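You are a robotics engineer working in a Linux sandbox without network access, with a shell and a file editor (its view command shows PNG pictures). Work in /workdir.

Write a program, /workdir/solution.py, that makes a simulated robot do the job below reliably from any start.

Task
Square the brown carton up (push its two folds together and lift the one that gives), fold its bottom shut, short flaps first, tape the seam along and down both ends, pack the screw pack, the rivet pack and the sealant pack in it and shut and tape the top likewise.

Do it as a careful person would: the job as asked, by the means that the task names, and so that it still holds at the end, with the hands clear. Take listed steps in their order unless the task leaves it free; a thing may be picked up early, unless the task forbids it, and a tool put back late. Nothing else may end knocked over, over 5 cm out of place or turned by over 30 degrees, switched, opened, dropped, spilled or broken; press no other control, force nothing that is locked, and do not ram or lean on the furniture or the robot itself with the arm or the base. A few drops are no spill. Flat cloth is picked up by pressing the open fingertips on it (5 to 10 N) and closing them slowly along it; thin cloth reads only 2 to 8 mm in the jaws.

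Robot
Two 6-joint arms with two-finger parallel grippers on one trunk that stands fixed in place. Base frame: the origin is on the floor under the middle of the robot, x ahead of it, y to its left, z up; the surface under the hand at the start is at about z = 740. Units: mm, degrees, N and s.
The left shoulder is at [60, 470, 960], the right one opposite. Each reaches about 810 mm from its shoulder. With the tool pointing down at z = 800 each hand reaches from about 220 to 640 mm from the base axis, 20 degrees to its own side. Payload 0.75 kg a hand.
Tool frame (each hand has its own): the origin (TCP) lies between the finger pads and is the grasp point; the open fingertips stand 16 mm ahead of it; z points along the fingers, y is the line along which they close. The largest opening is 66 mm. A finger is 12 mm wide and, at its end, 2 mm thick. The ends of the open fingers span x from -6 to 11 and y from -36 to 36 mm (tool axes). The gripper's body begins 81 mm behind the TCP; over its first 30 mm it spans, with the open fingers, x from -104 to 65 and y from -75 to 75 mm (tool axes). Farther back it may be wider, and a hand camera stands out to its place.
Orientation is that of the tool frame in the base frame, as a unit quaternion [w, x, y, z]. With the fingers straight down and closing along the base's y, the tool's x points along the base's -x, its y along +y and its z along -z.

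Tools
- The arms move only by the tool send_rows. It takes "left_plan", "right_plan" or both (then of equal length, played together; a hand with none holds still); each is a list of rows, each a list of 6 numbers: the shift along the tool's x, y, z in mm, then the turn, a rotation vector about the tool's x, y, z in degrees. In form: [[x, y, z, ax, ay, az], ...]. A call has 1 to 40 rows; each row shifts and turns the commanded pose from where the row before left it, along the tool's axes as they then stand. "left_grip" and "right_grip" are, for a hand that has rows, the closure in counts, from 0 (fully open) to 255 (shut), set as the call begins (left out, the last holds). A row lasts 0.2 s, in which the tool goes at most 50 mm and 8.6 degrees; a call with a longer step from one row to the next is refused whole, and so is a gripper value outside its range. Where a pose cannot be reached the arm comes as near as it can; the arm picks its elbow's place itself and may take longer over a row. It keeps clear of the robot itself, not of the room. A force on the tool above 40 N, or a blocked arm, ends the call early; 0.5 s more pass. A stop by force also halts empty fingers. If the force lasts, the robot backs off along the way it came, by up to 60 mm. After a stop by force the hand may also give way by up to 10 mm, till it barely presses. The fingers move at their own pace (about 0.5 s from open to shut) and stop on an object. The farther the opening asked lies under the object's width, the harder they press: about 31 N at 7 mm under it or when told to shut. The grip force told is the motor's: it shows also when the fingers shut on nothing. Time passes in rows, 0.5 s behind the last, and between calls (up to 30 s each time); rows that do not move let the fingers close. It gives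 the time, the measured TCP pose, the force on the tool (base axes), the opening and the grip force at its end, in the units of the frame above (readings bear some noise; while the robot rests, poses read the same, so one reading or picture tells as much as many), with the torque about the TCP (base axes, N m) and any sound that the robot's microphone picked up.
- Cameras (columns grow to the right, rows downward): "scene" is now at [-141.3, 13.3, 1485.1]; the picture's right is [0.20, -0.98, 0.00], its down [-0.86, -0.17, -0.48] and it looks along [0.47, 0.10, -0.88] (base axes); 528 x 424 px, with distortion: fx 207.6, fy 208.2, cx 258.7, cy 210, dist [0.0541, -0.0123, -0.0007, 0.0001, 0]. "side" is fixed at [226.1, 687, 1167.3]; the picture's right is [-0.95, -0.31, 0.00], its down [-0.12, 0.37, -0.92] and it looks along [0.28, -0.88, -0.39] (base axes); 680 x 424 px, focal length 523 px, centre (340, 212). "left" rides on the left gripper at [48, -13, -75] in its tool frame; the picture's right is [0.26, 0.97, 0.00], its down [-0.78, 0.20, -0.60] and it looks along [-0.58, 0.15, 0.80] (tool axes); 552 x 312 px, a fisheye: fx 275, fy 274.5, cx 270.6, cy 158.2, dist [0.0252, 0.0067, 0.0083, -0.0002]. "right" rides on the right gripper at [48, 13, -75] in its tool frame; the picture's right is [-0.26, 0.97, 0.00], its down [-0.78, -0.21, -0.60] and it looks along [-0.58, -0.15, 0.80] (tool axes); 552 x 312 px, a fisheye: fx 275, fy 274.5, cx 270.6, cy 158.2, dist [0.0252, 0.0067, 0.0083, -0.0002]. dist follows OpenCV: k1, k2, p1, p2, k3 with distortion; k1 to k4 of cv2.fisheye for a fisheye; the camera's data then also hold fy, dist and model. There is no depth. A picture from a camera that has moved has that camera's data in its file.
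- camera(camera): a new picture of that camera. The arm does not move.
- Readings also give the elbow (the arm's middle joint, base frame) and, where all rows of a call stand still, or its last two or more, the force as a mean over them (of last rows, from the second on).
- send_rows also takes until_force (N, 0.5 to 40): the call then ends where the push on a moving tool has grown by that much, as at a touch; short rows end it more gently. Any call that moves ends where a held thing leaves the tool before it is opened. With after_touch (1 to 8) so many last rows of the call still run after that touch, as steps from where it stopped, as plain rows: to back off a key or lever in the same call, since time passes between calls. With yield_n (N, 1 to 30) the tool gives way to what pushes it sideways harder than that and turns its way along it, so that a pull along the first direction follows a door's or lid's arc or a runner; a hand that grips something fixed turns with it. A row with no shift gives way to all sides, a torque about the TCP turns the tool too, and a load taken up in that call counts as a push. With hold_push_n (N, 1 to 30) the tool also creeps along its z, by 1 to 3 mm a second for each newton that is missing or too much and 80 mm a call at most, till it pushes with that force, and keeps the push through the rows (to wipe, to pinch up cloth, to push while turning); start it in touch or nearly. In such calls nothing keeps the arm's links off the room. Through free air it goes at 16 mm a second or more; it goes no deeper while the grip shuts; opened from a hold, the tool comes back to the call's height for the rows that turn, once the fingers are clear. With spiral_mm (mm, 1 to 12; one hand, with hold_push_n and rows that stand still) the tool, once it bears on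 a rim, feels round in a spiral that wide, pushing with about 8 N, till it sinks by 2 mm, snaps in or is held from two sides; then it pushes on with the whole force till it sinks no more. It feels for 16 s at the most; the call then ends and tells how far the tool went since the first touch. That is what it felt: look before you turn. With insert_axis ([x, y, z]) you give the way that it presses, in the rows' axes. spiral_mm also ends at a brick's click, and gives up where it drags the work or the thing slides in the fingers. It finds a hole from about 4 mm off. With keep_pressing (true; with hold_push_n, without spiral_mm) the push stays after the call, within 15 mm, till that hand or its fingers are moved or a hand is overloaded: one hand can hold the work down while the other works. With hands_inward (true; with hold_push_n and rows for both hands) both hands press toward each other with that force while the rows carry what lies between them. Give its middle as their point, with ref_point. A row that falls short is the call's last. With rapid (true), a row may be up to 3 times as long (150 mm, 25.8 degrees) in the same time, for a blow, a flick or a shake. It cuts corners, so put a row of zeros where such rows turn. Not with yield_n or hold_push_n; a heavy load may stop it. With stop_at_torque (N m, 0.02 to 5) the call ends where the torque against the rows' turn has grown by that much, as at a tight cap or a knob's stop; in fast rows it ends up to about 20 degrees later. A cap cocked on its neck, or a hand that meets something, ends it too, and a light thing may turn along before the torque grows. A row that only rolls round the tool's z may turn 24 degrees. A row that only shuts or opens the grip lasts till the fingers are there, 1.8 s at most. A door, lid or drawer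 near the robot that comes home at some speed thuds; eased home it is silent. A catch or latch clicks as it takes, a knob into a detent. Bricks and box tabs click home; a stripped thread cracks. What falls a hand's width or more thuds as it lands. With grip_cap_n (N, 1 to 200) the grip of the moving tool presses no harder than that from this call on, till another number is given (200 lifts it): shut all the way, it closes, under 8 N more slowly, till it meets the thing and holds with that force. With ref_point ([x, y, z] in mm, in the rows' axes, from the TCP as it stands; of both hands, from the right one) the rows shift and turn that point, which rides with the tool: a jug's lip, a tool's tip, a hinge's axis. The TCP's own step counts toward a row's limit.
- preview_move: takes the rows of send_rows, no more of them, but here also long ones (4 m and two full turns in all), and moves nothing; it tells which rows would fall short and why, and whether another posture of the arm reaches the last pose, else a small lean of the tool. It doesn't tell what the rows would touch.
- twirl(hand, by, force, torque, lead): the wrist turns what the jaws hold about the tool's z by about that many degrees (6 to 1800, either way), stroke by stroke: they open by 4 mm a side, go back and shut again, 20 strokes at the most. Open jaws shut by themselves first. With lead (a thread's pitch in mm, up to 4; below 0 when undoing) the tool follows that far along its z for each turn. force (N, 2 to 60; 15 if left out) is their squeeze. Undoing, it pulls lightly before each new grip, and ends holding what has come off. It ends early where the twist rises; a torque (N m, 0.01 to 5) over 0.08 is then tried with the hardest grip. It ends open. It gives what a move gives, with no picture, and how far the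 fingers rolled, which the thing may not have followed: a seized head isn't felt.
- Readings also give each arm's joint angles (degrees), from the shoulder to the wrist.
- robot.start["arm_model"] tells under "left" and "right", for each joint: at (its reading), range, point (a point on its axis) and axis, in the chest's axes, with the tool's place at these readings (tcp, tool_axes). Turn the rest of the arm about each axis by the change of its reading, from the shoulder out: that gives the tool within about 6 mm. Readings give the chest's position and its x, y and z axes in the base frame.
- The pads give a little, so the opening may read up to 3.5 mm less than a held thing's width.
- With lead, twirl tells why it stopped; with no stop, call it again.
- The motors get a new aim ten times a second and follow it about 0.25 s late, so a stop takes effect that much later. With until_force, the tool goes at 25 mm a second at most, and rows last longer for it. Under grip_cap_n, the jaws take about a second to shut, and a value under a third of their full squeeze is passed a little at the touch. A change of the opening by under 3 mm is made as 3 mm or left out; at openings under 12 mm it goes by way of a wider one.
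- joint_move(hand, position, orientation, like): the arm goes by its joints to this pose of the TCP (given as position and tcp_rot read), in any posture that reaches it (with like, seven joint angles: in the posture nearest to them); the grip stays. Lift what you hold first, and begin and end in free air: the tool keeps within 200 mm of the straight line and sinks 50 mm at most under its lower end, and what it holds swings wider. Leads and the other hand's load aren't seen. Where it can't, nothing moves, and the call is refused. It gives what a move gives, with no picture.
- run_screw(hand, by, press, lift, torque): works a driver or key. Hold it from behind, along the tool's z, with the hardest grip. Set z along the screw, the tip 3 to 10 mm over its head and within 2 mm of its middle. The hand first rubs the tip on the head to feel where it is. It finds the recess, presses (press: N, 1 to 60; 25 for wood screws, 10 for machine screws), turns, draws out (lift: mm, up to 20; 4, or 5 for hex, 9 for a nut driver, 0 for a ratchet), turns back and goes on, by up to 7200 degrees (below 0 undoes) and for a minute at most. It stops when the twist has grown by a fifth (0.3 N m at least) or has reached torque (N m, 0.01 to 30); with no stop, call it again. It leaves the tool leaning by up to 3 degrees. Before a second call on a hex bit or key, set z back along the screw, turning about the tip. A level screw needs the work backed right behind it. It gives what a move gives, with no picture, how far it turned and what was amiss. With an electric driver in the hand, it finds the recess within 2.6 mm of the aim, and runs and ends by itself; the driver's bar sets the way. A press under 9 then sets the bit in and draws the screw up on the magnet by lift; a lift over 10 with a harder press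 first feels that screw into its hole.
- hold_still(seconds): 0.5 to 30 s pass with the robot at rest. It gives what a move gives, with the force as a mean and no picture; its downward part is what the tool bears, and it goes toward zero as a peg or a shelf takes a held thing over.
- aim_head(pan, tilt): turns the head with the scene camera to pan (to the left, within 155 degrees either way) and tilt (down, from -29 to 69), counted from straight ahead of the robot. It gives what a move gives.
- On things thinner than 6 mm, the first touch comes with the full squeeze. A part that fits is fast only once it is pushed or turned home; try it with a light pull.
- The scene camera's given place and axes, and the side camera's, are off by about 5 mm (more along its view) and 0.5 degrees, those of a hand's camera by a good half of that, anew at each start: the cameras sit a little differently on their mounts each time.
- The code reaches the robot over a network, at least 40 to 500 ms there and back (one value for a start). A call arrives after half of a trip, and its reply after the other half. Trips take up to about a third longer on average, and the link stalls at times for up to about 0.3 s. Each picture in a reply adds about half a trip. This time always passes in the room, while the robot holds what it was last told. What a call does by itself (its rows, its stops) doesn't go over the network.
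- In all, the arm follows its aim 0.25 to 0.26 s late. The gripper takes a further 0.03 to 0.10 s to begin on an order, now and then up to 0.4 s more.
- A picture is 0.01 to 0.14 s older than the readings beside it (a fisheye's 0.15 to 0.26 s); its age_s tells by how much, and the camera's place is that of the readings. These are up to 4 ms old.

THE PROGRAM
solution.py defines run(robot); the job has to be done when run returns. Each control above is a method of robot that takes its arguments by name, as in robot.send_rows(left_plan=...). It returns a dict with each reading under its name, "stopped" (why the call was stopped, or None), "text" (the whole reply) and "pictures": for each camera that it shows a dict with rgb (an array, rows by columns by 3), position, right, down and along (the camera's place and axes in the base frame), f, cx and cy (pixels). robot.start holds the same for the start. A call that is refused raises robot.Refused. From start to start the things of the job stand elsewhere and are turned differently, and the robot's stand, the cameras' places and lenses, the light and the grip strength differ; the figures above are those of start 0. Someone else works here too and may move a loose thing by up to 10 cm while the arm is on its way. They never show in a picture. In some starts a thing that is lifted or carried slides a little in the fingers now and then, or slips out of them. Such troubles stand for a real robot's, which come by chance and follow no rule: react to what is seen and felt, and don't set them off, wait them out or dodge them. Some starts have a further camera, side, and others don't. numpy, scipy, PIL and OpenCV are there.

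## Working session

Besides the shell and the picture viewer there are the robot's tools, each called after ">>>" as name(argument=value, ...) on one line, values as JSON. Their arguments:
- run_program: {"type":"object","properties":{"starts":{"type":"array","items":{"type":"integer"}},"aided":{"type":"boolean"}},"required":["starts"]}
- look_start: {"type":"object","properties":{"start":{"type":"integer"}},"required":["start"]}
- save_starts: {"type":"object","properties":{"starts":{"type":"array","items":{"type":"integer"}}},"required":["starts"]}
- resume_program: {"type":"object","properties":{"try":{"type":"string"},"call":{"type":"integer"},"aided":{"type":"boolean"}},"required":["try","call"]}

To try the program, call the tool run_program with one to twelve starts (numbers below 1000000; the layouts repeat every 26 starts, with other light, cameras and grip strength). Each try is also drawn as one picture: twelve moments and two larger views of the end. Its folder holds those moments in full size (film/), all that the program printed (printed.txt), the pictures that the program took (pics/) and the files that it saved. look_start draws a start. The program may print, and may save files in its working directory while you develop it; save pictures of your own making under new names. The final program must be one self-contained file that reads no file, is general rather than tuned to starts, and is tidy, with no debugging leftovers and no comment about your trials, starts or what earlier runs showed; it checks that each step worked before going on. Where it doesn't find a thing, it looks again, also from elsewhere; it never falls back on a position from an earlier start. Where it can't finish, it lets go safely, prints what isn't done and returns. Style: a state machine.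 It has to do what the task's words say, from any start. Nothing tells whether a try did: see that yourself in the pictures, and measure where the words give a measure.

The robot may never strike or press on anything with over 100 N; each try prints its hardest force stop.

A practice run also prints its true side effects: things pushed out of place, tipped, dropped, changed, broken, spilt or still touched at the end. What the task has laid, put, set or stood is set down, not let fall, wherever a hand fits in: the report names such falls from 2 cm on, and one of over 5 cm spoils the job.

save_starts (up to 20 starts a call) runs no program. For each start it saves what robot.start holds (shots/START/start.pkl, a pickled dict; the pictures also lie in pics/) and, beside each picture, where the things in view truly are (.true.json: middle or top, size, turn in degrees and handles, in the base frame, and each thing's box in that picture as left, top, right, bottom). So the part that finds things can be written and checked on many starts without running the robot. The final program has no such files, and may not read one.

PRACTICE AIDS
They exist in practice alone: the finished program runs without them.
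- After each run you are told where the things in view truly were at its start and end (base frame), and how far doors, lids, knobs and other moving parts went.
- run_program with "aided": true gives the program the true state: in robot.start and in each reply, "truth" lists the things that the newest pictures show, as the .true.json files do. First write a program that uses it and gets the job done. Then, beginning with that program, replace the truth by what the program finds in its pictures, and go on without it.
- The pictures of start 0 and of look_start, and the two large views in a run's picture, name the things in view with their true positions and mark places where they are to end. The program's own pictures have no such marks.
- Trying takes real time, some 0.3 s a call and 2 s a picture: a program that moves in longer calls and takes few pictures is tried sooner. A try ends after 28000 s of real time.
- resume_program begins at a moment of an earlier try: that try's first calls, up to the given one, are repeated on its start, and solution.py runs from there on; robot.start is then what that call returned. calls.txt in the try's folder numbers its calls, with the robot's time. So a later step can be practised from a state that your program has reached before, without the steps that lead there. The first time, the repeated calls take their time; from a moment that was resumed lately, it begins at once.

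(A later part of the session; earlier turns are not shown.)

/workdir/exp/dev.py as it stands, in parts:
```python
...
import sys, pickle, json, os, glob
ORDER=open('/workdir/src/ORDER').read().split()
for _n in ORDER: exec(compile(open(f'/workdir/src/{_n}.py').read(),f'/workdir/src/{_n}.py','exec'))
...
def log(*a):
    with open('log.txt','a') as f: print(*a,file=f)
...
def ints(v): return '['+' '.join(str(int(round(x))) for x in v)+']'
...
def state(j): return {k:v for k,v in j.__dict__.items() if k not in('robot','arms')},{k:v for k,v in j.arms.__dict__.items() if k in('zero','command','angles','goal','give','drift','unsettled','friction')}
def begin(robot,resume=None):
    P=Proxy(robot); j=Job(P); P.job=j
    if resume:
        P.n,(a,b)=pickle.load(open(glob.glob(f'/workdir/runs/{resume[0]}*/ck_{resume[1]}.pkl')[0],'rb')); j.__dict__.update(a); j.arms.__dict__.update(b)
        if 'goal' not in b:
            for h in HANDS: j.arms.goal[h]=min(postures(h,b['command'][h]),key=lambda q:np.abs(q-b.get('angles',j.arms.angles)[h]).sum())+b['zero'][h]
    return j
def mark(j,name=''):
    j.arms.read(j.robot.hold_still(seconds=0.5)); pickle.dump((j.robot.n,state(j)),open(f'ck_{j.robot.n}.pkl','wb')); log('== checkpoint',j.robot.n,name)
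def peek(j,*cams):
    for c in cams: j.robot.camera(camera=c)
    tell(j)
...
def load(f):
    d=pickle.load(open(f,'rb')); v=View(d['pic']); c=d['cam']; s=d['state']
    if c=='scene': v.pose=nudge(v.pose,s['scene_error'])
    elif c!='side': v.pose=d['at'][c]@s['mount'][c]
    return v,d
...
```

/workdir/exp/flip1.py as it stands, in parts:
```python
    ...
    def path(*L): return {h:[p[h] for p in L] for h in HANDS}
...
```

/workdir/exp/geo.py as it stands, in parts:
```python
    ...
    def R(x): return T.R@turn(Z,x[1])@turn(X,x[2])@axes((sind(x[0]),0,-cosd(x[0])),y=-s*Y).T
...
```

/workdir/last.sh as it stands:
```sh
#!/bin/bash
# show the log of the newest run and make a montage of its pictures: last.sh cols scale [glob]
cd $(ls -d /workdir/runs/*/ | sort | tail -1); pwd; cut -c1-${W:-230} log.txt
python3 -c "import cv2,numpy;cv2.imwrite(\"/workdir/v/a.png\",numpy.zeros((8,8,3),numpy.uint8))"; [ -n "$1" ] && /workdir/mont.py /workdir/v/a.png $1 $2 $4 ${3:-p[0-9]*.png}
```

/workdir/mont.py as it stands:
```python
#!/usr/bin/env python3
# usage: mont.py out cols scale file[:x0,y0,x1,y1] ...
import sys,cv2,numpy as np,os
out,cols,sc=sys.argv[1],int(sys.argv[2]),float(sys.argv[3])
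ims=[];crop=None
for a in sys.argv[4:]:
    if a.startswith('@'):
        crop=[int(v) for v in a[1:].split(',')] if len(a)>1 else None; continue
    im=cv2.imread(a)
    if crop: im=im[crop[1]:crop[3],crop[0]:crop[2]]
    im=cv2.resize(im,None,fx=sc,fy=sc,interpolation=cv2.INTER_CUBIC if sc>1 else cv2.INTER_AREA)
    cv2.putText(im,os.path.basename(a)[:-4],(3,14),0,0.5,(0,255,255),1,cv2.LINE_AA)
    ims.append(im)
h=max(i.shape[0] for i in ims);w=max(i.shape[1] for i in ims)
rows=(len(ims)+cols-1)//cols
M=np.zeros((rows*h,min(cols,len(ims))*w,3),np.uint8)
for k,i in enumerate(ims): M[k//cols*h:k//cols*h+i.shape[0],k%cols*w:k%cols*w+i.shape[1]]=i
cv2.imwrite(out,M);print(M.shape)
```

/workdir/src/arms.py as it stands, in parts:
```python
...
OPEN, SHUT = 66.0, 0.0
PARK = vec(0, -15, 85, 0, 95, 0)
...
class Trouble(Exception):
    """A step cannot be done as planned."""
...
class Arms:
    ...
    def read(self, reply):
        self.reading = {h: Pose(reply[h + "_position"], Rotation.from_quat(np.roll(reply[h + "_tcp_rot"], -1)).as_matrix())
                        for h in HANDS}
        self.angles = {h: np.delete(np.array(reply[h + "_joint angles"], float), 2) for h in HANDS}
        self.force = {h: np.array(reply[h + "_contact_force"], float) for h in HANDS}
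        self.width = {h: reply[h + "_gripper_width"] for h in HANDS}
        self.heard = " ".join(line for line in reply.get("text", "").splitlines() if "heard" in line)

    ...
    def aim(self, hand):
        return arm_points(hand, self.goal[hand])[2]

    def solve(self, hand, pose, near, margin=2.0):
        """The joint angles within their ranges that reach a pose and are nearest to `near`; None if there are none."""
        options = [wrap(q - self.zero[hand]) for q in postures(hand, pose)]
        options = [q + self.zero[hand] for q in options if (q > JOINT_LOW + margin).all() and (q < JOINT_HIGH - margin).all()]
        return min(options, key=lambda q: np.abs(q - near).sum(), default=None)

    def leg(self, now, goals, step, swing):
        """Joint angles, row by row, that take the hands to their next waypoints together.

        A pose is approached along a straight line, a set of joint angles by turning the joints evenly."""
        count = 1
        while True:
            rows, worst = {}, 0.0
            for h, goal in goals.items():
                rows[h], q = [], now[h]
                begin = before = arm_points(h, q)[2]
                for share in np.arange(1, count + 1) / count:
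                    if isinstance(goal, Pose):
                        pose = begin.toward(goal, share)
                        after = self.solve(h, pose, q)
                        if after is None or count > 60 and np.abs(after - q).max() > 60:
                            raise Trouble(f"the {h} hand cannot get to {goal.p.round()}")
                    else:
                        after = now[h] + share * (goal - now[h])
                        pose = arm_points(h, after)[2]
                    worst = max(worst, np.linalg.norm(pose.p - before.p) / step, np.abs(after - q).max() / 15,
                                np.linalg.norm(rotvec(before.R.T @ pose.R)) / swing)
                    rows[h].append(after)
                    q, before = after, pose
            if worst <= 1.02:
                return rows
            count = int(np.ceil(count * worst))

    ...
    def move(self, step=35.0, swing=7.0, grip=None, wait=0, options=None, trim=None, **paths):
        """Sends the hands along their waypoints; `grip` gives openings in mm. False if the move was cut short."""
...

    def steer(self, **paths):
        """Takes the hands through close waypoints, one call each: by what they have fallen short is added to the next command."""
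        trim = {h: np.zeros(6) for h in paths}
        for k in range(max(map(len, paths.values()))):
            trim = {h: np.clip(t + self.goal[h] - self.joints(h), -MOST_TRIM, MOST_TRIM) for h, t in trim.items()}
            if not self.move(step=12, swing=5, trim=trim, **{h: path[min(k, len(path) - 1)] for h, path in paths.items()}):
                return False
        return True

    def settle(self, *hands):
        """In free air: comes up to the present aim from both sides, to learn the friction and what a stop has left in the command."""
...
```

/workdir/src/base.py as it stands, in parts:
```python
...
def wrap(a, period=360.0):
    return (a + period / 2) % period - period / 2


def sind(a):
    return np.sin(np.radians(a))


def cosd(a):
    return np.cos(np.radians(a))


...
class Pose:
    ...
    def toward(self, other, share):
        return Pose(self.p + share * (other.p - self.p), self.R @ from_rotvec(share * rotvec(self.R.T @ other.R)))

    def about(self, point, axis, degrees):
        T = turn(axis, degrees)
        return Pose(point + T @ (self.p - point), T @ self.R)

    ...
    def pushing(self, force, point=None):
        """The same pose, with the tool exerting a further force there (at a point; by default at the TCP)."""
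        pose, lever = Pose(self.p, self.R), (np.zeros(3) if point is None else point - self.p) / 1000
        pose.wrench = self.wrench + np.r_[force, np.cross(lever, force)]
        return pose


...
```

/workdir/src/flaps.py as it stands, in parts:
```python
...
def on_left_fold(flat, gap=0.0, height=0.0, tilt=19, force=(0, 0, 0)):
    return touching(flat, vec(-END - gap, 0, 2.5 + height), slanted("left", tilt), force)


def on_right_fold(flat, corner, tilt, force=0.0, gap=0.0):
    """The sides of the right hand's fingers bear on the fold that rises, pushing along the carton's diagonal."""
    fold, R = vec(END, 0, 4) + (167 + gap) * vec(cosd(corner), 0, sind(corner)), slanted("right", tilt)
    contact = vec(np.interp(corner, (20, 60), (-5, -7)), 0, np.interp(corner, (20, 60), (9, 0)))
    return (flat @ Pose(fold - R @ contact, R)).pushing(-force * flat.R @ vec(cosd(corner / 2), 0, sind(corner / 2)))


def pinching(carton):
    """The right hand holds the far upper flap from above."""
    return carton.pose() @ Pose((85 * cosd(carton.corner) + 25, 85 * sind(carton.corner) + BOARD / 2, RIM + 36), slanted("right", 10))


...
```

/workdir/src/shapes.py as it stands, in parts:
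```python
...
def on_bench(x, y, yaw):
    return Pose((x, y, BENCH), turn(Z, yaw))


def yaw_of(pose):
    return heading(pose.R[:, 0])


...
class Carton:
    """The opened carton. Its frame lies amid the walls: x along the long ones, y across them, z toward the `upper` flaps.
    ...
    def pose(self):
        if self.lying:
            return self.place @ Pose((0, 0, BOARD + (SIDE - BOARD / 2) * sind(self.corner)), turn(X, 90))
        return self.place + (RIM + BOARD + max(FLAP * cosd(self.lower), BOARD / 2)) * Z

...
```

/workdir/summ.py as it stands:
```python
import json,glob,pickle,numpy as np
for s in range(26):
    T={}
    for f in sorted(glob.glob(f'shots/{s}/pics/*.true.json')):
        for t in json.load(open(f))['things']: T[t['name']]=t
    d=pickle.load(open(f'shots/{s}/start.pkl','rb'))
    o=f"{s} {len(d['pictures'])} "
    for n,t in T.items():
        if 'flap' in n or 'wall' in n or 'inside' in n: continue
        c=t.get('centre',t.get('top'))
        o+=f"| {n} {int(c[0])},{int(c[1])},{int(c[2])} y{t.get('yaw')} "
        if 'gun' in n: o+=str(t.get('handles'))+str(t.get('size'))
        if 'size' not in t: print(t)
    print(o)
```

```bash
cd /workdir && cat exp/geo.py && python3 -c "
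import json
d=json.load(open('shots/23/pics/000_scene.true.json')) if __import__('os').path.exists('shots/23/pics/000_scene.true.json') else None
for t in (d['things'] if isinstance(d,dict) else d): print(t)
"; ls shots/23 shots/23/pics; ls runs | tail -5
```

```text
# offline geometry: hand and carton models, clearances, drawing
import sys; sys.path.insert(0,'/workdir/exp')
from dev import *
import itertools
def hexa(a,b):
    "two rectangles (z,x0,x1,y0,y1)"
    return np.array([(x,y,r[0]) for r in (a,b) for x in r[1:3] for y in r[3:5]],float)
def boxp(P,h): return P@(np.array([(x,y,z) for z in(-1,1) for x in(-1,1) for y in(-1,1)])*vec(*h))
EDGES=[(i,k) for i in range(8) for k in range(i) if bin(i^k).count('1')==1]
def hand_parts(hand,w):
    P={}; g=w/2
    for s,n in((1,'+'),(-1,'-')):
        r=[(16,-2,10,s*g,s*(g+2)),(-21,-14,17,s*(g+3.7),s*(g+15.5)),(-72,-24,26,s*(g+8),s*(g+34))]
        P['tip'+n]=hexa(r[0],r[1]); P['fing'+n]=hexa(r[1],r[2])
    P['rail']=hexa((-77,-30,30,-62,62),(-98,-32,32,-62,62))
    P['motor']=hexa((-98,-36,20,-22,22),(-135,-36,20,-22,22))
    P['d405']=boxp(Pose((-87.4,0,-115),turn(Y,25)),(21,21,13))
    P['arm405']=hexa((-112,-70,-36,-15,15),(-140,-80,-36,-15,15))
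    P['eye']=boxp(MOUNT[hand]@Pose((0,0,-10)),(12,12,10))
    P['wrist']=hexa((-135,-25,25,-28,28),(-215,-25,25,-28,28))
    return P
def cloud(c,n=5):
    t=np.linspace(0,1,n); W=np.array([[(a if i&4 else 1-a)*(b if i&2 else 1-b)*(d if i&1 else 1-d) for i in range(8)] for a in t for b in t for d in t]); return W@c
def carton_parts(B,th=90,**fl):
    "B: centre of tube; x along long wall, y to the top flaps, z front->back wall. fl: lb rb fb Kb lt rt ft Kt flap angles"
    e=vec(cosd(th),0,sind(th)); n=vec(sind(th),0,-cosd(th)); P={}
    for k,c,al,out,L,piv in(('f',-85*e,X,-Z,120,50.4),('K',85*e,X,Z,120,50.4),('l',-120*X,e,-n,85,46.8),('r',120*X,e,n,85,46.8)):
        W=Pose(c+1.8*out,np.column_stack([np.cross(Y,out),Y,out])); P[k+'w']=(B@W,vec(L,piv,1.8))
        for s,m in((-1,'b'),(1,'t')):
            P[k+m]=(B@W@Pose((0,s*piv,0),turn(X,-s*fl.get(k+m,0)))@Pose((0,s*43,0)),vec(L-3,43,1.8))
    return P
def sdf(pts,box):
    d=np.abs(box[0].inv()@pts)-box[1]; return np.linalg.norm(np.maximum(d,0),axis=1)+np.minimum(d.max(1),0)
def clear(hand,T,w,parts,lim=12,skip=()):
    o=[]
    for n,c in hand_parts(hand,w).items():
        if n.rstrip('+-') in skip: continue
        p=T@cloud(c,7); d,k=min([(sdf(p,b).min(),k) for k,b in parts.items()]+[(p[:,2].min()-740,'bench'),(sdf(p,(Pose((-300,0,800)),vec(500,900,33))).min(),'table')])
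        if d<lim: o.append(f'{n}/{k}:{d:.0f}')
    return ' '.join(o)
def wire(img,v,c,col,k=1):
    for i,m in EDGES:
        P=c[i]+np.linspace(0,1,8)[:,None]*(c[m]-c[i]); ok=((P-v.pose.p)@v.pose.R[:,2])>5
        if ok.sum()>1: cv2.polylines(img,[((v.project(P[ok])+.5)*k*16-8).astype(np.int32)],False,col,1,cv2.LINE_AA,4)
def big(v,k,gamma=1): return cv2.resize((255*(v.rgb[:,:,::-1]/255.)**gamma).astype(np.uint8),None,fx=k,fy=k,interpolation=cv2.INTER_CUBIC)
def rect(v,P,x0,x1,y0,y1,k=4,grid=10):
    x,y=np.meshgrid(np.arange(x0,x1,1/k),np.arange(y1,y0,-1/k)); px=v.project(P@np.stack([x,y,0*x],-1)).astype(np.float32)
    im=cv2.remap(np.ascontiguousarray(v.rgb[:,:,::-1]),px[...,0],px[...,1],cv2.INTER_CUBIC)
    for gx in range(int(np.ceil(x0/grid))*grid,x1,grid):
        for gy in range(int(np.ceil(y0/grid))*grid,y1,grid): cv2.circle(im,(int((gx-x0)*k),int((y1-gy)*k)),1,(0,255,0) if gx%50 or gy%50 else (255,0,255),-1)
        if gx%(2*grid)==0: cv2.putText(im,str(gx),(int((gx-x0)*k)-10,12),0,.4,(0,255,255))
    for gy in range(int(np.ceil(y0/grid/2))*2*grid,y1,2*grid): cv2.putText(im,str(gy),(0,int((y1-gy)*k)+4),0,.4,(0,255,255))
    return im
from scipy.spatial import ConvexHull
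def gap(A,B,n=6):
    "least distance between two dicts of convex corner sets (approx)"
    best=(1e9,'')
    for a,ca in A.items():
        p=cloud(ca,n) if len(ca)==8 else ca
        for b,cb in B.items():
            if np.linalg.norm(ca.mean(0)-cb.mean(0))>260: continue
            E=ConvexHull(cb).equations; best=min(best,((p@E[:,:3].T+E[:,3]).max(1).min().round(),a+'/'+b))
    return best
def placed(hand,T,w): return {k:T@c for k,c in hand_parts(hand,w).items()}
ROLL0=vec(141.5,-51,0)
def true_gun(j,say=True):
    "gun pose (origin: truth centre) from the truth, assuming little turn about the tool's x"
    t=j.robot.seen['red tape gun']; T=j.arms.at('right'); c=vec(*t['centre'])-3*X; h=vec(*t['handles'][0])-3*X
    s=np.sign((T.inv()@c)[0]+1e-9) if not hasattr(j,'eye') else j.eye
    def R(x): return T.R@turn(Z,x[1])@turn(X,x[2])@axes((sind(x[0]),0,-cosd(x[0])),y=-s*Y).T
    x=least_squares(lambda x:np.r_[R(x)@vec(-93.6,-17.9,0)-(h-c),np.degrees(np.arccos(R(x)[2,2]))-t['tilt'],x[2]*.3,x[1]*.03],[40,0,0]).x
    G=Pose(c,R(x))
    if say:
        o=f'      gun al,z,x {x.round()} tcp {(G.inv()@T.p).round()}'
        if hasattr(j,'H'): g=j.H.inv()@G; o+=f' roller {(g@ROLL0).round()} lean {np.degrees(np.arctan2(g.R[0,0],-g.R[2,0])):.0f} axis {(g.R[[0,2],2]*57).round()}'
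        log(o)
    return G
_BODY={}
def body(h,q,w):
    "spheres for an arm: centres, radii, names"
    e,wr,T=arm_points(h,q); k=(h,round(w))
    if k not in _BODY:
        P=hand_parts(h,w); _BODY[k]=np.concatenate([cloud(c,3) for c in P.values()]),[n for n in P for _ in range(27)]
    P,N=_BODY[k]; f=wr+np.linspace(0,1,8)[:,None]*(e-wr)
    return np.r_[T@P,f],np.r_[np.zeros(len(P)),np.full(8,32)],N+['fore']*8
def apart(A,B):
    D=np.linalg.norm(A[0][:,None]-B[0],axis=2)-A[1][:,None]-B[1]; i,k=np.unravel_index(D.argmin(),D.shape); return round(D[i,k]),A[2][i]+'/'+B[2][k]
_G=np.array([(37+50*cosd(t),9+50*sind(t),z) for t in range(0,360,20) for z in(-25,0,25)]+[(x,-18,z) for x in range(-150,-20,20) for z in(-18,18)]+[(141,-51,z) for z in(-25,0,25)])
def gunbody(G): return G@_G,np.full(len(_G),6),['gun']*len(_G)
{'name': 'brown carton', 'centre': [426.0, -145.0, 742.0], 'size': [240.0, 101.0, 4.0], 'yaw': -90.0, 'tilt': 0, 'foot_top_z': [740.0, 743.0]}
{'name': 'screw pack', 'centre': [327.0, 110.0, 760.0], 'size': [52.0, 100.0, 40.0], 'yaw': -103.0, 'tilt': 0, 'foot_top_z': [740.0, 780.0], 'box': [231, 237, 251, 265]}
{'name': 'brown carton inside', 'top': [382.0, -145.0, 828.0], 'size': [228.0, 158.0], 'yaw': -90.0}
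{'name': 'rivet pack', 'centre': [467.0, 156.0, 758.0], 'size': [48.0, 70.0, 36.0], 'yaw': -95.0, 'tilt': 0, 'foot_top_z': [740.0, 776.0], 'box': [229, 217, 242, 234]}
{'name': 'sealant pack', 'centre': [556.0, 111.0, 757.0], 'size': [40.0, 135.0, 34.0], 'yaw': -10.0, 'tilt': 0, 'foot_top_z': [740.0, 774.0], 'box': [233, 205, 260, 219]}
{'name': 'brown carton back bottom flap', 'centre': [334.0, -315.0, 752.0], 'handles': [[299.0, -354.0, 752.0]], 'moves': 'turns', 'axis': [0.01, -1.0, 0.0], 'pivot': [377.0, -315.0, 752.0], 'now': 0.0, 'shut_open': [90.0, 0.0], 'box': [311, 245, 373, 268]}
{'name': 'brown carton back wall', 'centre': [427.0, -315.0, 752.0], 'moves': 'turns', 'axis': [-1.0, -0.01, 0.0], 'pivot': [428.0, -435.0, 750.0], 'now': 178.0, 'shut_open': [90.0, 0.0], 'box': [308, 227, 367, 249]}
{'name': 'brown carton front bottom flap', 'centre': [333.0, -145.0, 742.0], 'handles': [[298.0, -106.0, 742.0]], 'moves': 'turns', 'axis': [-0.01, 1.0, 0.0], 'pivot': [376.0, -145.0, 742.0], 'now': 0.0, 'shut_open': [90.0, 0.0], 'box': [273, 245, 330, 265]}
{'name': 'brown carton left bottom flap', 'centre': [336.0, -110.0, 749.0], 'handles': [[302.0, -138.0, 750.0]], 'moves': 'turns', 'axis': [0.01, -1.0, 0.03], 'pivot': [379.0, -110.0, 749.0], 'now': 0.0, 'shut_open': [90.0, 0.0], 'box': [273, 244, 313, 263]}
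{'name': 'brown carton left wall', 'centre': [426.0, -110.0, 749.0], 'moves': 'turns', 'axis': [-1.0, -0.01, 0.0], 'pivot': [427.0, -195.0, 750.0], 'now': 2.0, 'shut_open': [90.0, 0.0], 'box': [272, 227, 311, 245]}
{'name': 'brown carton back top flap', 'centre': [521.0, -314.0, 752.0], 'handles': [[556.0, -314.0, 752.0]], 'moves': 'turns', 'axis': [-0.01, 1.0, 0.0], 'pivot': [478.0, -314.0, 752.0], 'now': 0.0, 'shut_open': [90.0, 0.0], 'box': [307, 214, 359, 230]}
{'name': 'brown carton front top flap', 'centre': [520.0, -144.0, 742.0], 'handles': [[555.0, -144.0, 742.0]], 'moves': 'turns', 'axis': [0.01, -1.0, 0.0], 'pivot': [477.0, -144.0, 742.0], 'now': 0.0, 'shut_open': [90.0, 0.0]}
{'name': 'brown carton left top flap', 'centre': [516.0, -109.0, 749.0], 'handles': [[551.0, -109.0, 749.0]], 'moves': 'turns', 'axis': [-0.01, 1.0, -0.03], 'pivot': [473.0, -109.0, 749.0], 'now': 0.0, 'shut_open': [90.0, 0.0], 'box': [274, 214, 307, 228]}
{'name': 'red tape gun', 'centre': [446.0, -568.0, 769.0], 'size': [307.0, 125.0, 58.0], 'yaw': 16.0, 'tilt': 0, 'foot_top_z': [740.0, 798.0], 'handles': [[361.0, -611.0, 769.0]], 'box': [372, 205, 429, 267]}
shots/23:
pics
start.pkl

shots/23/pics:
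000_left.json
000_left.png
000_left.true.json
000_right.json
000_right.png
000_right.true.json
000_scene.json
000_scene.png
000_scene.true.json
000_side.json
000_side.png
000_side.true.json
045_start75
046_start75
047_start75
048_start75
049_start75
```

View /workdir/start0/pics/000_scene.png

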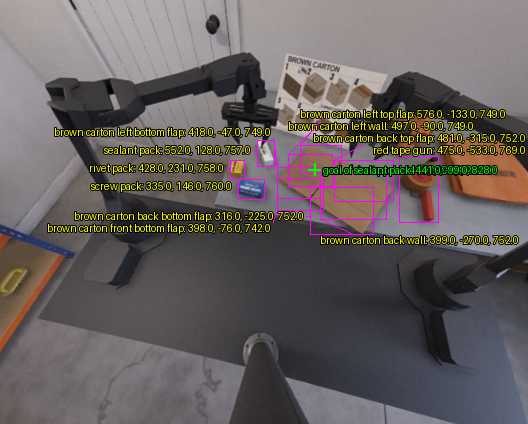

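View /workdir/start0/pics/000_side.png

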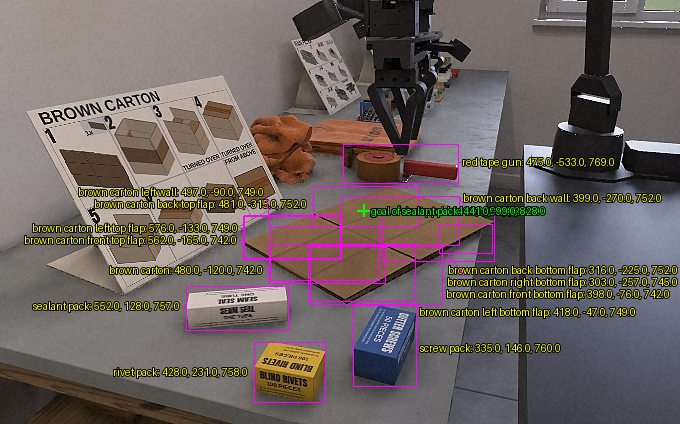

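```bash
cd /workdir && ls runs/014* runs/012* | head -60; cat runs/012*/solution.py 2>/dev/null | head -50; cat runs/014*/solution.py 2>/dev/null | head -50; python3 summ.py 2>/dev/null | cut -c1-200 | head -30
```

```text
runs/012_start75:
calls.txt
ck_48.pkl
film
film.png
log.txt
p039_side.pkl
p039_side.png
p041_side.pkl
p041_side.png
p043_side.pkl
p043_side.png
p045_side.pkl
p045_side.png
p047_side.pkl
p047_side.png
p049_scene.pkl
p049_scene.png
p050_left.pkl
p050_left.png
p051_right.pkl
p051_right.png
pics
printed.txt
solution.py

runs/014_start75:
calls.txt
ck_59.pkl
ck_70.pkl
film
film.png
log.txt
p050_side.pkl
p050_side.png
p052_side.pkl
p052_side.png
p054_side.pkl
p054_side.png
p056_side.pkl
p056_side.png
p058_side.pkl
p058_side.png
p061_side.pkl
p061_side.png
p063_side.pkl
p063_side.png
p065_side.pkl
p065_side.png
p067_side.pkl
p067_side.png
p069_side.pkl
p069_side.png
pics
printed.txt
solution.py
import sys; sys.path.insert(0,'/workdir/exp')
from dev import *
def run(robot):
    j=begin(robot,('010',33)); a=j.arms
    C=j.flat
    def tip(x,z,tilt,y=0):
        d=vec(sind(tilt),0,-cosd(tilt))
        return C@tip_at((x,y,z),axes(d,x=-Z-np.sign(tilt)*X))
    J=lambda h,p:a.solve(h,p,PARK)
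    a.move(left=J('left',tip(-150,120,15)),right=J('right',tip(310,120,-15)),grip=dict(left=45,right=45))
    a.move(left=tip(-135,12,15),right=tip(310,12,-15))
    a.move(left=tip(-135,-5,15),right=tip(310,-5,-15),step=5)
    a.move(left=tip(-101,-3,19),right=tip(255,-3,-20),step=4)
    a.move(right=tip(255,30,-20),step=3); peek(j,'side')
    for th,push in ((20,25),(30,12),(45,0),(60,0)):
        a.move(left=tip(-122+push*.6,-3,19+th/3),right=tip(120+170*cosd(th)-push,170*sind(th)-5,-20-th/4),step=5); peek(j,'side')
    mark(j)
    peek(j,'scene','left','right')
import sys; sys.path.insert(0,'/workdir/exp')
from dev import *
def run(robot):
    j=begin(robot,('012',48)); a=j.arms
    C=j.flat
    def tip(x,z,tilt,side,y=0):
        d=vec(sind(tilt),0,-cosd(tilt))
        return C@tip_at((x,y,z),axes(d,x=side*X))
    def R(th,tilt,r=172):
        d=vec(sind(tilt),0,-cosd(tilt)); Q=axes(d,x=X)
        return C@Pose(vec(122+r*cosd(th),0,4+r*sind(th))-Q@vec(-7,0,0),Q)
    for th,tilt in ((60,-10),(72,10),(84,20)):
        a.move(right=R(th,tilt),step=6); peek(j,'side')
    a.move(right=R(88,28,166),step=6); peek(j,'side')
    a.move(left=[tip(-150,30,40,-1),tip(-300,150,30,-1)]); peek(j,'side')
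    mark(j)
    for th in (100,110,120):
        a.move(right=R(th,30,166),step=6); peek(j,'side')
    a.move(right=[R(th,30,170) for th in (110,100,90,80,70)],step=6); peek(j,'side')
    a.move(right=a.aim('right')+vec(0,-50,50)); peek(j,'side')
    mark(j)
0 4 | brown carton 480,-120,742 y-119.0 | screw pack 335,146,760 y-3.0 | rivet pack 428,231,758 y-87.0 | sealant pack 552,128,757 y-63.0 | red tape gun 475,-533,769 y-4.0 [[380.0, -544.0, 769.0]][307.
1 4 | brown carton 392,-99,742 y-58.0 | screw pack 377,96,760 y-120.0 | rivet pack 428,209,758 y-78.0 | sealant pack 591,114,757 y-32.0 
2 4 | brown carton 519,-160,742 y-111.0 | screw pack 329,69,760 y140.0 | rivet pack 476,123,758 y-118.0 | sealant pack 469,36,757 y-80.0 
3 4 | brown carton 489,-132,742 y-120.0 | screw pack 387,134,760 y-93.0 | rivet pack 421,228,758 y-92.0 | sealant pack 520,119,757 y143.0 
4 4 | screw pack 347,114,760 y108.0 | rivet pack 449,223,758 y-109.0 | sealant pack 495,122,757 y-85.0 
{'name': 'orange crew t-shirt', 'centre': [733.0, -553.0, 784.0], 'corners': [[648.0, -452.0, 742.0], [670.0, -628.0, 801.0], [823.0, -624.0, 743.0], [798.0, -405.0, 747.0]], 'top_z': 884.0, 'own_corn
5 4 | brown carton 507,-209,742 y-95.0 | screw pack 311,74,760 y59.0 | rivet pack 382,188,758 y-88.0 | sealant pack 483,64,757 y-86.0 | red tape gun 459,-568,769 y3.0 [[367.0, -590.0, 769.0]][307.0, 1
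6 4 | brown carton 565,-321,742 y-89.0 | screw pack 325,-59,760 y-176.0 | rivet pack 403,58,758 y-75.0 | sealant pack 571,-24,757 y172.0 | red tape gun 470,-688,769 y-5.0 [[376.0, -697.0, 769.0]][307.
{'name': 'orange crew t-shirt', 'centre': [783.0, -603.0, 784.0], 'corners': [[698.0, -502.0, 742.0], [720.0, -678.0, 801.0], [873.0, -674.0, 743.0], [848.0, -455.0, 747.0]], 'top_z': 884.0, 'own_corn
7 4 | brown carton 438,-224,742 y-87.0 | screw pack 332,-5,760 y-50.0 | rivet pack 457,118,758 y-74.0 | sealant pack 535,8,757 y-88.0 | red tape gun 505,-610,769 y-8.0 [[410.0, -615.0, 769.0]][307.0, 
8 4 | brown carton 357,-176,742 y-82.0 | screw pack 309,74,760 y51.0 | rivet pack 396,177,758 y-101.0 | sealant pack 517,76,757 y70.0 | carton leaflet 752,0,873 y-93.0 
9 4 | brown carton 413,-271,742 y-85.0 | screw pack 304,-30,760 y162.0 | rivet pack 426,76,758 y-80.0 | sealant pack 516,-46,757 y-14.0 | red tape gun 409,-651,769 y-1.0 [[316.0, -667.0, 769.0]][307.0
10 4 | screw pack 309,0,760 y-179.0 | rivet pack 390,85,758 y-95.0 | sealant pack 537,41,757 y-8.0 
11 4 | brown carton 416,-131,742 y-64.0 | screw pack 409,117,760 y150.0 | rivet pack 459,238,758 y-93.0 | sealant pack 581,156,757 y-44.0 
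12 4 | brown carton 381,-161,742 y-107.0 | screw pack 345,113,760 y-9.0 | rivet pack 338,214,758 y-89.0 | sealant pack 489,155,757 y-37.0 
13 4 | screw pack 306,-41,760 y-10.0 | rivet pack 342,84,758 y-78.0 | sealant pack 436,-50,757 y-83.0 | red tape gun 434,-649,769 y-3.0 [[340.0, -661.0, 769.0]][307.0, 125.0, 58.0]| carton leaflet 713
14 4 | brown carton 397,-245,742 y-20.0 | screw pack 359,-44,760 y-115.0 | rivet pack 349,72,758 y-84.0 | sealant pack 522,-12,757 y46.0 | red tape gun 426,-662,769 y4.0 [[333.0, -685.0, 769.0]][307.0
15 4 | brown carton 453,-125,742 y-67.0 | screw pack 315,122,760 y-13.0 | rivet pack 477,241,758 y-86.0 | sealant pack 491,161,757 y-95.0 
16 4 | screw pack 320,26,760 y-114.0 | rivet pack 347,119,758 y-107.0 | sealant pack 514,20,757 y-34.0 | red tape gun 390,-624,769 y7.0 [[299.0, -652.0, 769.0]][307.0, 125.0, 58.0]
17 4 | brown carton 495,-259,742 y-110.0 | screw pack 351,-55,760 y163.0 | rivet pack 416,86,758 y-93.0 | sealant pack 526,-26,757 y164.0 | red tape gun 465,-690,769 y4.0 [[373.0, -714.0, 769.0]][307.
18 4 | brown carton 449,-107,742 y-71.0 | screw pack 339,102,760 y69.0 | rivet pack 458,218,758 y-76.0 | sealant pack 596,115,757 y-71.0 
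19 4 | brown carton 513,-264,742 y-76.0 | screw pack 304,-59,760 y-160.0 | rivet pack 415,69,758 y-105.0 | sealant pack 519,-39,757 y173.0 | red tape gun 378,-654,769 y-9.0 [[283.0, -656.0, 769.0]][30
20 4 | screw pack 308,17,760 y162.0 | rivet pack 362,123,758 y-94.0 | sealant pack 499,42,757 y33.0 | carton leaflet 704,-226,873 y-87.0 | red tape gun 394,-617,769 y12.0 [[306.0, -653.0, 769.0]][307.
21 4 | screw pack 380,103,760 y-5.0 | rivet pack 458,229,758 y-88.0 | sealant pack 559,137,757 y1.0 | red tape gun 497,-516,769 y6.0 [[406.0, -544.0, 769.0]][307.0, 125.0, 58.0]
22 4 | brown carton 337,-125,742 y-68.0 | screw pack 326,149,760 y-61.0 | rivet pack 425,275,758 y-95.0 | sealant pack 475,167,757 y-85.0 | red tape gun 411,-460,769 y-9.0 [[316.0, -463.0, 769.0]][307
23 4 | brown carton 426,-145,742 y-90.0 | screw pack 327,110,760 y-103.0 | rivet pack 467,156,758 y-95.0 | sealant pack 556,111,757 y-10.0 | red tape gun 446,-568,769 y16.0 [[361.0, -611.0, 769.0]][30
24 4 | brown carton 488,-233,742 y-91.0 | screw pack 326,44,760 y-74.0 | rivet pack 446,109,758 y-69.0 | sealant pack 503,-4,757 y-122.0 
25 4 | brown carton 395,-190,742 y-84.0 | screw pack 370,16,760 y-106.0 | rivet pack 446,127,758 y-90.0 | sealant pack 515,12,757 y-58.0 | red tape gun 484,-628,769 y-1.0 [[390.0, -645.0, 769.0]][307.
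```

```bash
cd /workdir && python3 - <<'E'
s=open('src/job.py').read()
s=s.replace('# ---------------------------------------------------------------- the job','# ---------------------------------------------------------------- knowing where things are').replace('class Job:','class Senses:')
open('src/senses.py','w').write(s)
open('src/ORDER','w').write('base arms view shapes calib flaps senses job\n')
s=open('src/arms.py').read()
s=s.replace('''    def leg(self, now''','''    def posture(self, hand, pose, near=PARK):
        q = self.solve(hand, pose, near)
        if q is None:
            raise Trouble(f"the {hand} hand cannot get to {pose.p.round()}")
        return q

    def leg(self, now''')
s=s.replace('''    def steer(self, **paths):''','''    def go(self, *limits, **more):
        if not self.move(*limits, **more):
            raise Trouble("an arm was stopped on its way")

    def steer(self, **paths):''')
open('src/arms.py','w').write(s)
E
cat > src/job.py <<'E'
# ---------------------------------------------------------------- the job

WORK_PLACE = on_bench(410, -145, -75)


class Job(Senses):
    """The state machine: each state does one step, checks it and returns the next state."""

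    def square(self):
        """Pushes the flat carton's folds together and lifts the right one, past the right angle so that it stays open."""
        arms, flat = self.arms, self.flat
        right = lambda gap, height: on_right_fold(flat, 0, 20, gap=gap) + (height + 3) * Z
        arms.go(grip=dict(left=45, right=45), left=arms.posture("left", on_left_fold(flat, 20, 70)), right=arms.posture("right", right(20, 70)))
        arms.settle(*HANDS)
        arms.go(15, left=on_left_fold(flat, 14, 8), right=right(14, 8))
        arms.go(4, left=[on_left_fold(flat, 14, force=-4 * Z), on_left_fold(flat, 2, force=2 * X - 3 * Z), on_left_fold(flat, 2, force=14 * X - 3 * Z)],
                right=[right(14, 0).pushing(-4 * Z), right(0, 0).pushing(-3 * Z), on_right_fold(flat, 1, 20, 14)])
        peek(self, 'side')
        steps = ((10, 20, 16), (20, 25, 12), (30, 28, 7), (45, 31, 4), (60, 30, 3), (60, 10, 3), (72, -10, 3), (84, -20, 2), (88, -28, 2))
        for part in (steps[:2], steps[2:5], steps[5:]):
          arms.go(6, left=[on_left_fold(flat, 2, tilt=19 + min(c, 60) / 3, force=f * X - 3 * Z) for c, _, f in part],
                right=[on_right_fold(flat, *step) for step in part])
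          peek(self, 'side')
        arms.go(left=[on_left_fold(flat, 30, 30, 40), on_left_fold(flat, 180, 150, 30)])
        arms.go(7, right=[on_right_fold(flat, c, -30).pushing(-f * Z) for c, f in ((100, 2), (110, 4), (120, 4), (110, 2), (90, 0), (70, 0))])
        arms.go(right=[arms.aim("right") + flat.R @ (50, 0, 50), arms.aim("right") + flat.R @ (50, 0, 110)], left=PARK)
        self.carton = Carton(flat @ Pose((85 * cosd(56), 0, 0)), lying=1, corner=56)
        self.see_carton()
        return self.stand

    def stand(self):
        """Takes the lying carton by the upper one of its bottom flaps and stands it on the work place, bottom up."""
        arms, lying = self.arms, self.carton
        low, high = (pinching(c) for c in (lying, lying.but(corner=90)))
        edge = lambda pose: pose.about(pose.p, lying.place.R[:, 0], -15)
        inward = lying.place.R[:, 1]
        arms.go(grip=dict(right=36), right=arms.posture("right", edge(low) + 110 * Z + -80 * inward, vec(70, 30, 140, -70, -90, 0)))
        held = edge(low) + 60 * Z + 15 * inward
        arms.go(15, right=[edge(low) + (4 * Z - 80 * inward), edge(low), held])
        arms.go(grip=dict(right=SHUT), wait=3)
        peek(self, 'side')
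        self.carton = Carton(WORK_PLACE @ Pose((-85 * cosd(68), 0, 0)), corner=68)
        end = pinching(self.carton)
        way = [held.toward(end, share) for share in (0.15, 0.4, 0.7, 1)]
        arms.go(15, 5, right=[pose + (BENCH + 221 * sind(r) + 175 * cosd(r) + 15 - pose.p[2]) * Z for pose, r in zip(way, (26, 45, 68, 90))])
        arms.go(5, right=end)
        self.see_carton()
        return self.fold_left
E
cat > exp/aid.py <<'E'
# truth-backed seeing and a runner with checkpoints
from geo import *
import dev, traceback
def fake(j): return j.robot.r.__class__.__name__=='Fake'
def truth_carton(S,old=None,off=-3*X):
    t=S['brown carton']; f=vec(*t['centre'])+off
    th=next((S[k]['now'] for k in('left wall','right wall') if k in S),180-S['back wall']['now'] if 'back wall' in S else 90)
    ang=lambda names:[S[n+' flap']['now'] if n+' flap' in S else (old.upper[k] if old else 0) for k,n in enumerate(names)]
    if t['tilt']<20: return Carton(on_bench(*f[:2],t['yaw'])@Pose((85*cosd(th),0,0)),1,th)
    yaw=wrap(t['yaw']+80,180)-80; P=on_bench(*f[:2],yaw); half=vec(85*cosd(th),85*sind(th)+1.8,0)
    if abs(wrap(t['yaw']-yaw))<90 and f[2]>830: return Carton(P@Pose(half),0,th,ang(['left bottom','right bottom','front bottom','back bottom']),0)
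    return Carton(P@Pose(half*(1,-1,1)),0,180-th,ang(['left top','right top','back top','front top']),90)
def see_carton(j):
    peek(j,'scene',*(['side'] if 'side' in j.robot.start['pictures'] else []))
    if not fake(j) and 'brown carton' in j.robot.seen:
        c=j.carton; j.carton=n=truth_carton(j.robot.seen,c,getattr(j,'off',-3*X)); d=c.place.inv()@n.place
        log(f'      carton {ints(n.place.p[:2])} y{yaw_of(n.place):.0f} moved {ints(d.p[:2])} {yaw_of(d):.0f}')
    return j.carton
Job.see_carton=see_carton
def play(j,first,last=None):
    s=getattr(j,first)
    try:
        while s:
            n=s.__name__; log('--',n); s=s(); mark(j,'after '+n)
            if n==last: break
    except Exception: log(traceback.format_exc()[-700:]); fake(j) and traceback.print_exc(); peek(j,'scene')
E
cat > solution.py <<'E'
import sys; sys.path.insert(0,'/workdir/exp')
from aid import *
def run(robot):
    j=begin(robot,('010',33)); j.arms.unsettled=set(HANDS); Job.fold_left=None
    play(j,'square')
E
./dry.py -v
```

```text
t5 l [427 -5 829] [ 47 48 63 19 55 -50] |J5|>55 r [ 424 -463 817] [ -10 20 116 27 50 -117] |J5|>50
t6 l [432 -0 828] [ 47 48 63 18 55 -50] |J5|>55 r [ 431 -466 820] [ -10 20 115 26 50 -117] |J5|>50
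t8 l [425 -2 840] [ 47 46 64 19 55 -49] |J5|>52 r [ 426 -460 828] [ -9 19 116 27 51 -116] |J5|>47
t10 l [428 -7 770] [ 47 54 63 20 49 -52] |J5|>49 r [ 426 -457 760] [ -9 29 116 31 41 -122] |J5|>41
t12 l [399 -49 770] [ 52 57 57 20 50 -50] |J5|>48 r [ 422 -416 752] [ -3 30 117 34 40 -122] |J5|>40
t15 l [408 -40 772] [ 50 53 66 29 42 -59] |J5|>42 r [ 424 -411 808] [ -5 22 117 35 49 -121] |J5|>41
t20 l [430 -12 762] [ 44 51 77 57 32 -87] |J5|>32 r [ 427 -352 888] [ 3 13 114 37 57 -109] |J5|>50
t24 l [431 -10 761] [ 44 51 77 57 32 -87] |J5|>32 r [ 423 -273 910] [ 38 26 86 -21 85 -47] |J5|>55
t26 l [428 165 915] [ 29 18 101 37 49 -81] |J5|>33
t35 r [ 425 -329 904] [ 33 22 95 -24 80 -49] |J5|>80
t39 l [ 374 465 1177] [ -1 -16 86 3 93 -1] |J5|>52 r [ 426 -379 1015] [ 27 11 90 -26 93 -61] |J5|>80
t43 r [ 260 -267 993] [ 86 -19 155 -89 69 47] |J5|>69
t48 r [ 357 -267 945] [ 58 -1 152 -122 57 68] |J5|>57
t49 r [ 357 -267 945] [ 58 -1 152 -122 57 68] |J5|>57
t54 r [ 497 -147 975] [ 33 37 51 10 88 -72] |J5|>29
t55 r [ 497 -147 957] [ 33 37 54 10 85 -72] |J5|>85
dry ok, time 55
```

>>> resume_program(try="010_start75", call=33, aided=true)

```text
start 75: the program ran to its end; ended at 87 s after 10 calls; force stops 0; side effects: parcel left is still touched; parcel right is still touched; picture: runs/050_start75/film.png
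truly, at the start (base frame, mm): brown carton middle [426.0, -145.0, 742.0], turned -90.0 degrees; screw pack middle [327.0, 110.0, 760.0], turned -103.0 degrees; brown carton inside top [382.0, -145.0, 828.0], turned -90.0 degrees; rivet pack middle [467.0, 156.0, 758.0], turned -95.0 degrees; sealant pack middle [556.0, 111.0, 757.0], turned -10.0 degrees; brown carton left wall middle [426.0, -110.0, 749.0], turned to 2.0 degrees (shut 90.0, open 0.0); brown carton left bottom flap middle [336.0, -110.0, 749.0], turned to 0.0 degrees (shut 90.0, open 0.0); brown carton front bottom flap middle [333.0, -145.0, 742.0], turned to 0.0 degrees (shut 90.0, open 0.0); brown carton back wall middle [427.0, -315.0, 752.0], turned to 178.0 degrees (shut 90.0, open 0.0); brown carton back bottom flap middle [334.0, -315.0, 752.0], turned to 0.0 degrees (shut 90.0, open 0.0); brown carton left top flap middle [516.0, -109.0, 749.0], turned to 0.0 degrees (shut 90.0, open 0.0); brown carton front top flap middle [520.0, -144.0, 742.0], turned to 0.0 degrees (shut 90.0, open 0.0); brown carton right bottom flap middle [338.0, -350.0, 745.0], turned to -0.0 degrees (shut 90.0, open 0.0); brown carton right wall middle [428.0, -350.0, 745.0], turned to 2.0 degrees (shut 90.0, open 0.0); brown carton back top flap middle [521.0, -314.0, 752.0], turned to 0.0 degrees (shut 90.0, open 0.0); brown carton right top flap middle [517.0, -349.0, 745.0], turned to -0.0 degrees (shut 90.0, open 0.0)
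truly, at the end (base frame, mm): brown carton middle [438.0, -127.0, 783.0], turned -88.0 degrees; screw pack middle [327.0, 110.0, 760.0], turned -103.0 degrees; brown carton inside top [393.0, -101.0, 865.0], turned -88.0 degrees; rivet pack middle [467.0, 156.0, 758.0], turned -95.0 degrees; sealant pack middle [556.0, 111.0, 757.0], turned -10.0 degrees; brown carton left wall middle [437.0, -91.0, 778.0], turned to 2.0 degrees (shut 90.0, open 0.0); brown carton right wall middle [445.0, -321.0, 850.0], turned to 2.0 degrees (shut 90.0, open 0.0); brown carton left top flap middle [527.0, -88.0, 778.0], turned to 0.0 degrees (shut 90.0, open 0.0); brown carton right bottom flap middle [355.0, -323.0, 850.0], turned to -0.0 degrees (shut 90.0, open 0.0); brown carton left bottom flap middle [347.0, -94.0, 779.0], turned to 0.0 degrees (shut 90.0, open 0.0); brown carton back wall middle [444.0, -285.0, 845.0], turned to 178.0 degrees (shut 90.0, open 0.0); brown carton right top flap middle [535.0, -318.0, 849.0], turned to -0.0 degrees (shut 90.0, open 0.0); brown carton front top flap middle [532.0, -124.0, 782.0], turned to 0.0 degrees (shut 90.0, open 0.0); brown carton back bottom flap middle [350.0, -288.0, 846.0], turned to 0.0 degrees (shut 90.0, open 0.0); brown carton front bottom flap middle [345.0, -130.0, 783.0], turned to 0.0 degrees (shut 90.0, open 0.0); brown carton back top flap middle [538.0, -282.0, 845.0], turned to 0.0 degrees (shut 90.0, open 0.0)
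truly, parts that move: brown carton left wall turns from 90 (shut) to 0 (open) degrees: 2 at the start, 2 to 2 on the way, 2 at the end; brown carton left bottom flap turns from 90 (shut) to 0 (open) degrees: 0 at the start, 0 to 0 on the way, 0 at the end; brown carton front bottom flap turns from 90 (shut) to 0 (open) degrees: 0 at the start, 0 to 0 on the way, 0 at the end; brown carton back wall turns from 90 (shut) to 0 (open) degrees: 178 at the start, 178 to 178 on the way, 178 at the end; brown carton back bottom flap turns from 90 (shut) to 0 (open) degrees: 0 at the start, 0 to 0 on the way, 0 at the end; brown carton left top flap turns from 90 (shut) to 0 (open) degrees: 0 at the start, 0 to 0 on the way, 0 at the end; brown carton front top flap turns from 90 (shut) to 0 (open) degrees: 0 at the start, 0 to 0 on the way, 0 at the end; brown carton right bottom flap turns from 90 (shut) to 0 (open) degrees: -0 at the start, -0 to -0 on the way, -0 at the end
```

```bash
cd /workdir && ./last.sh 3 0.7 "p*side.png"
```

```text
/workdir/runs/050_start75
-- square
#34 t71 L[421 -2 825] e[-1 0 -4] a1 F[-6 6 2] w45 R[421 -459 820] e[-3 3 -4] a1 F[0 0 2] w45
#35 t73 L[424 1 824] e[1 2 -4] a0 F[-5 6 1] w45 R[423 -458 821] e[-1 4 -3] a1 F[-4 1 2] w45
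#36 t74 L[420 -1 826] e[-3 0 -3] a1 F[6 -8 -3] w45 R[423 -459 823] e[-1 3 -1] a1 F[4 -2 -2] w45
#37 t76 L[422 -4 763] e[0 3 -3] a1 F[-6 7 1] w45 R[422 -455 760] e[-2 1 -2] a1 F[2 0 2] w45
#38 t79 L[417 -26 758] e[-6 -7 -1] a0 F[-3 14 3] w45 R[423 -454 758] e[-1 -12 4] a1 F[-6 -21 21] w46
   truth@39: [carton 422 -155 742 y-88 t0] [gun 446 -569 769 y16 t0]
#40 t82 L[424 -16 758] e[1 1 0] a1 F[6 7 1] w45 R[420 -440 804] e[-5 -8 -3] a1 F[-2 -16 -2] w45
   truth@41: [carton 425 -144 756 y-89 t6] [gun 446 -569 769 y16 t0]
#42 t86 L[434 0 758] e[0 0 0] a0 F[-2 3 3] w45 R[437 -412 888] e[0 0 0] a0 F[0 -1 2] w45 stopped in row 20 (right hand): the arm was blocked (hand on something outside)
recent call last):
  File "/workdir/exp/aid.py", line 24, in play
    n=s.__name__; log('--',n); s=s(); mark(j,'after '+n)
                                 ~^^
  File "/workdir/src/job.py", line 21, in square
    arms.go(6, left=[on_left_fold(flat, 2, tilt=19 + min(c, 60) / 3, force=f * X - 3 * Z) for c, _, f in part],
    ~~~~~~~^^^^^^^^^^^^^^^^^^^^^^^^^^^^^^^^^^^^^^^^^^^^^^^^^^^^^^^^^^^^^^^^^^^^^^^^^^^^^^^^^^^^^^^^^^^^^^^^^^^^
          right=[on_right_fold(flat, *step) for step in part])
          ^^^^^^^^^^^^^^^^^^^^^^^^^^^^^^^^^^^^^^^^^^^^^^^^^^^^
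  File "/workdir/src/arms.py", line 134, in go
    raise Trouble("an arm was stopped on its way")
dev.Trouble: an arm was stopped on its way

   truth@43: [carton 438 -127 783 y-88 t18] [gun 446 -569 769 y16 t0]
(297, 952, 3)
```

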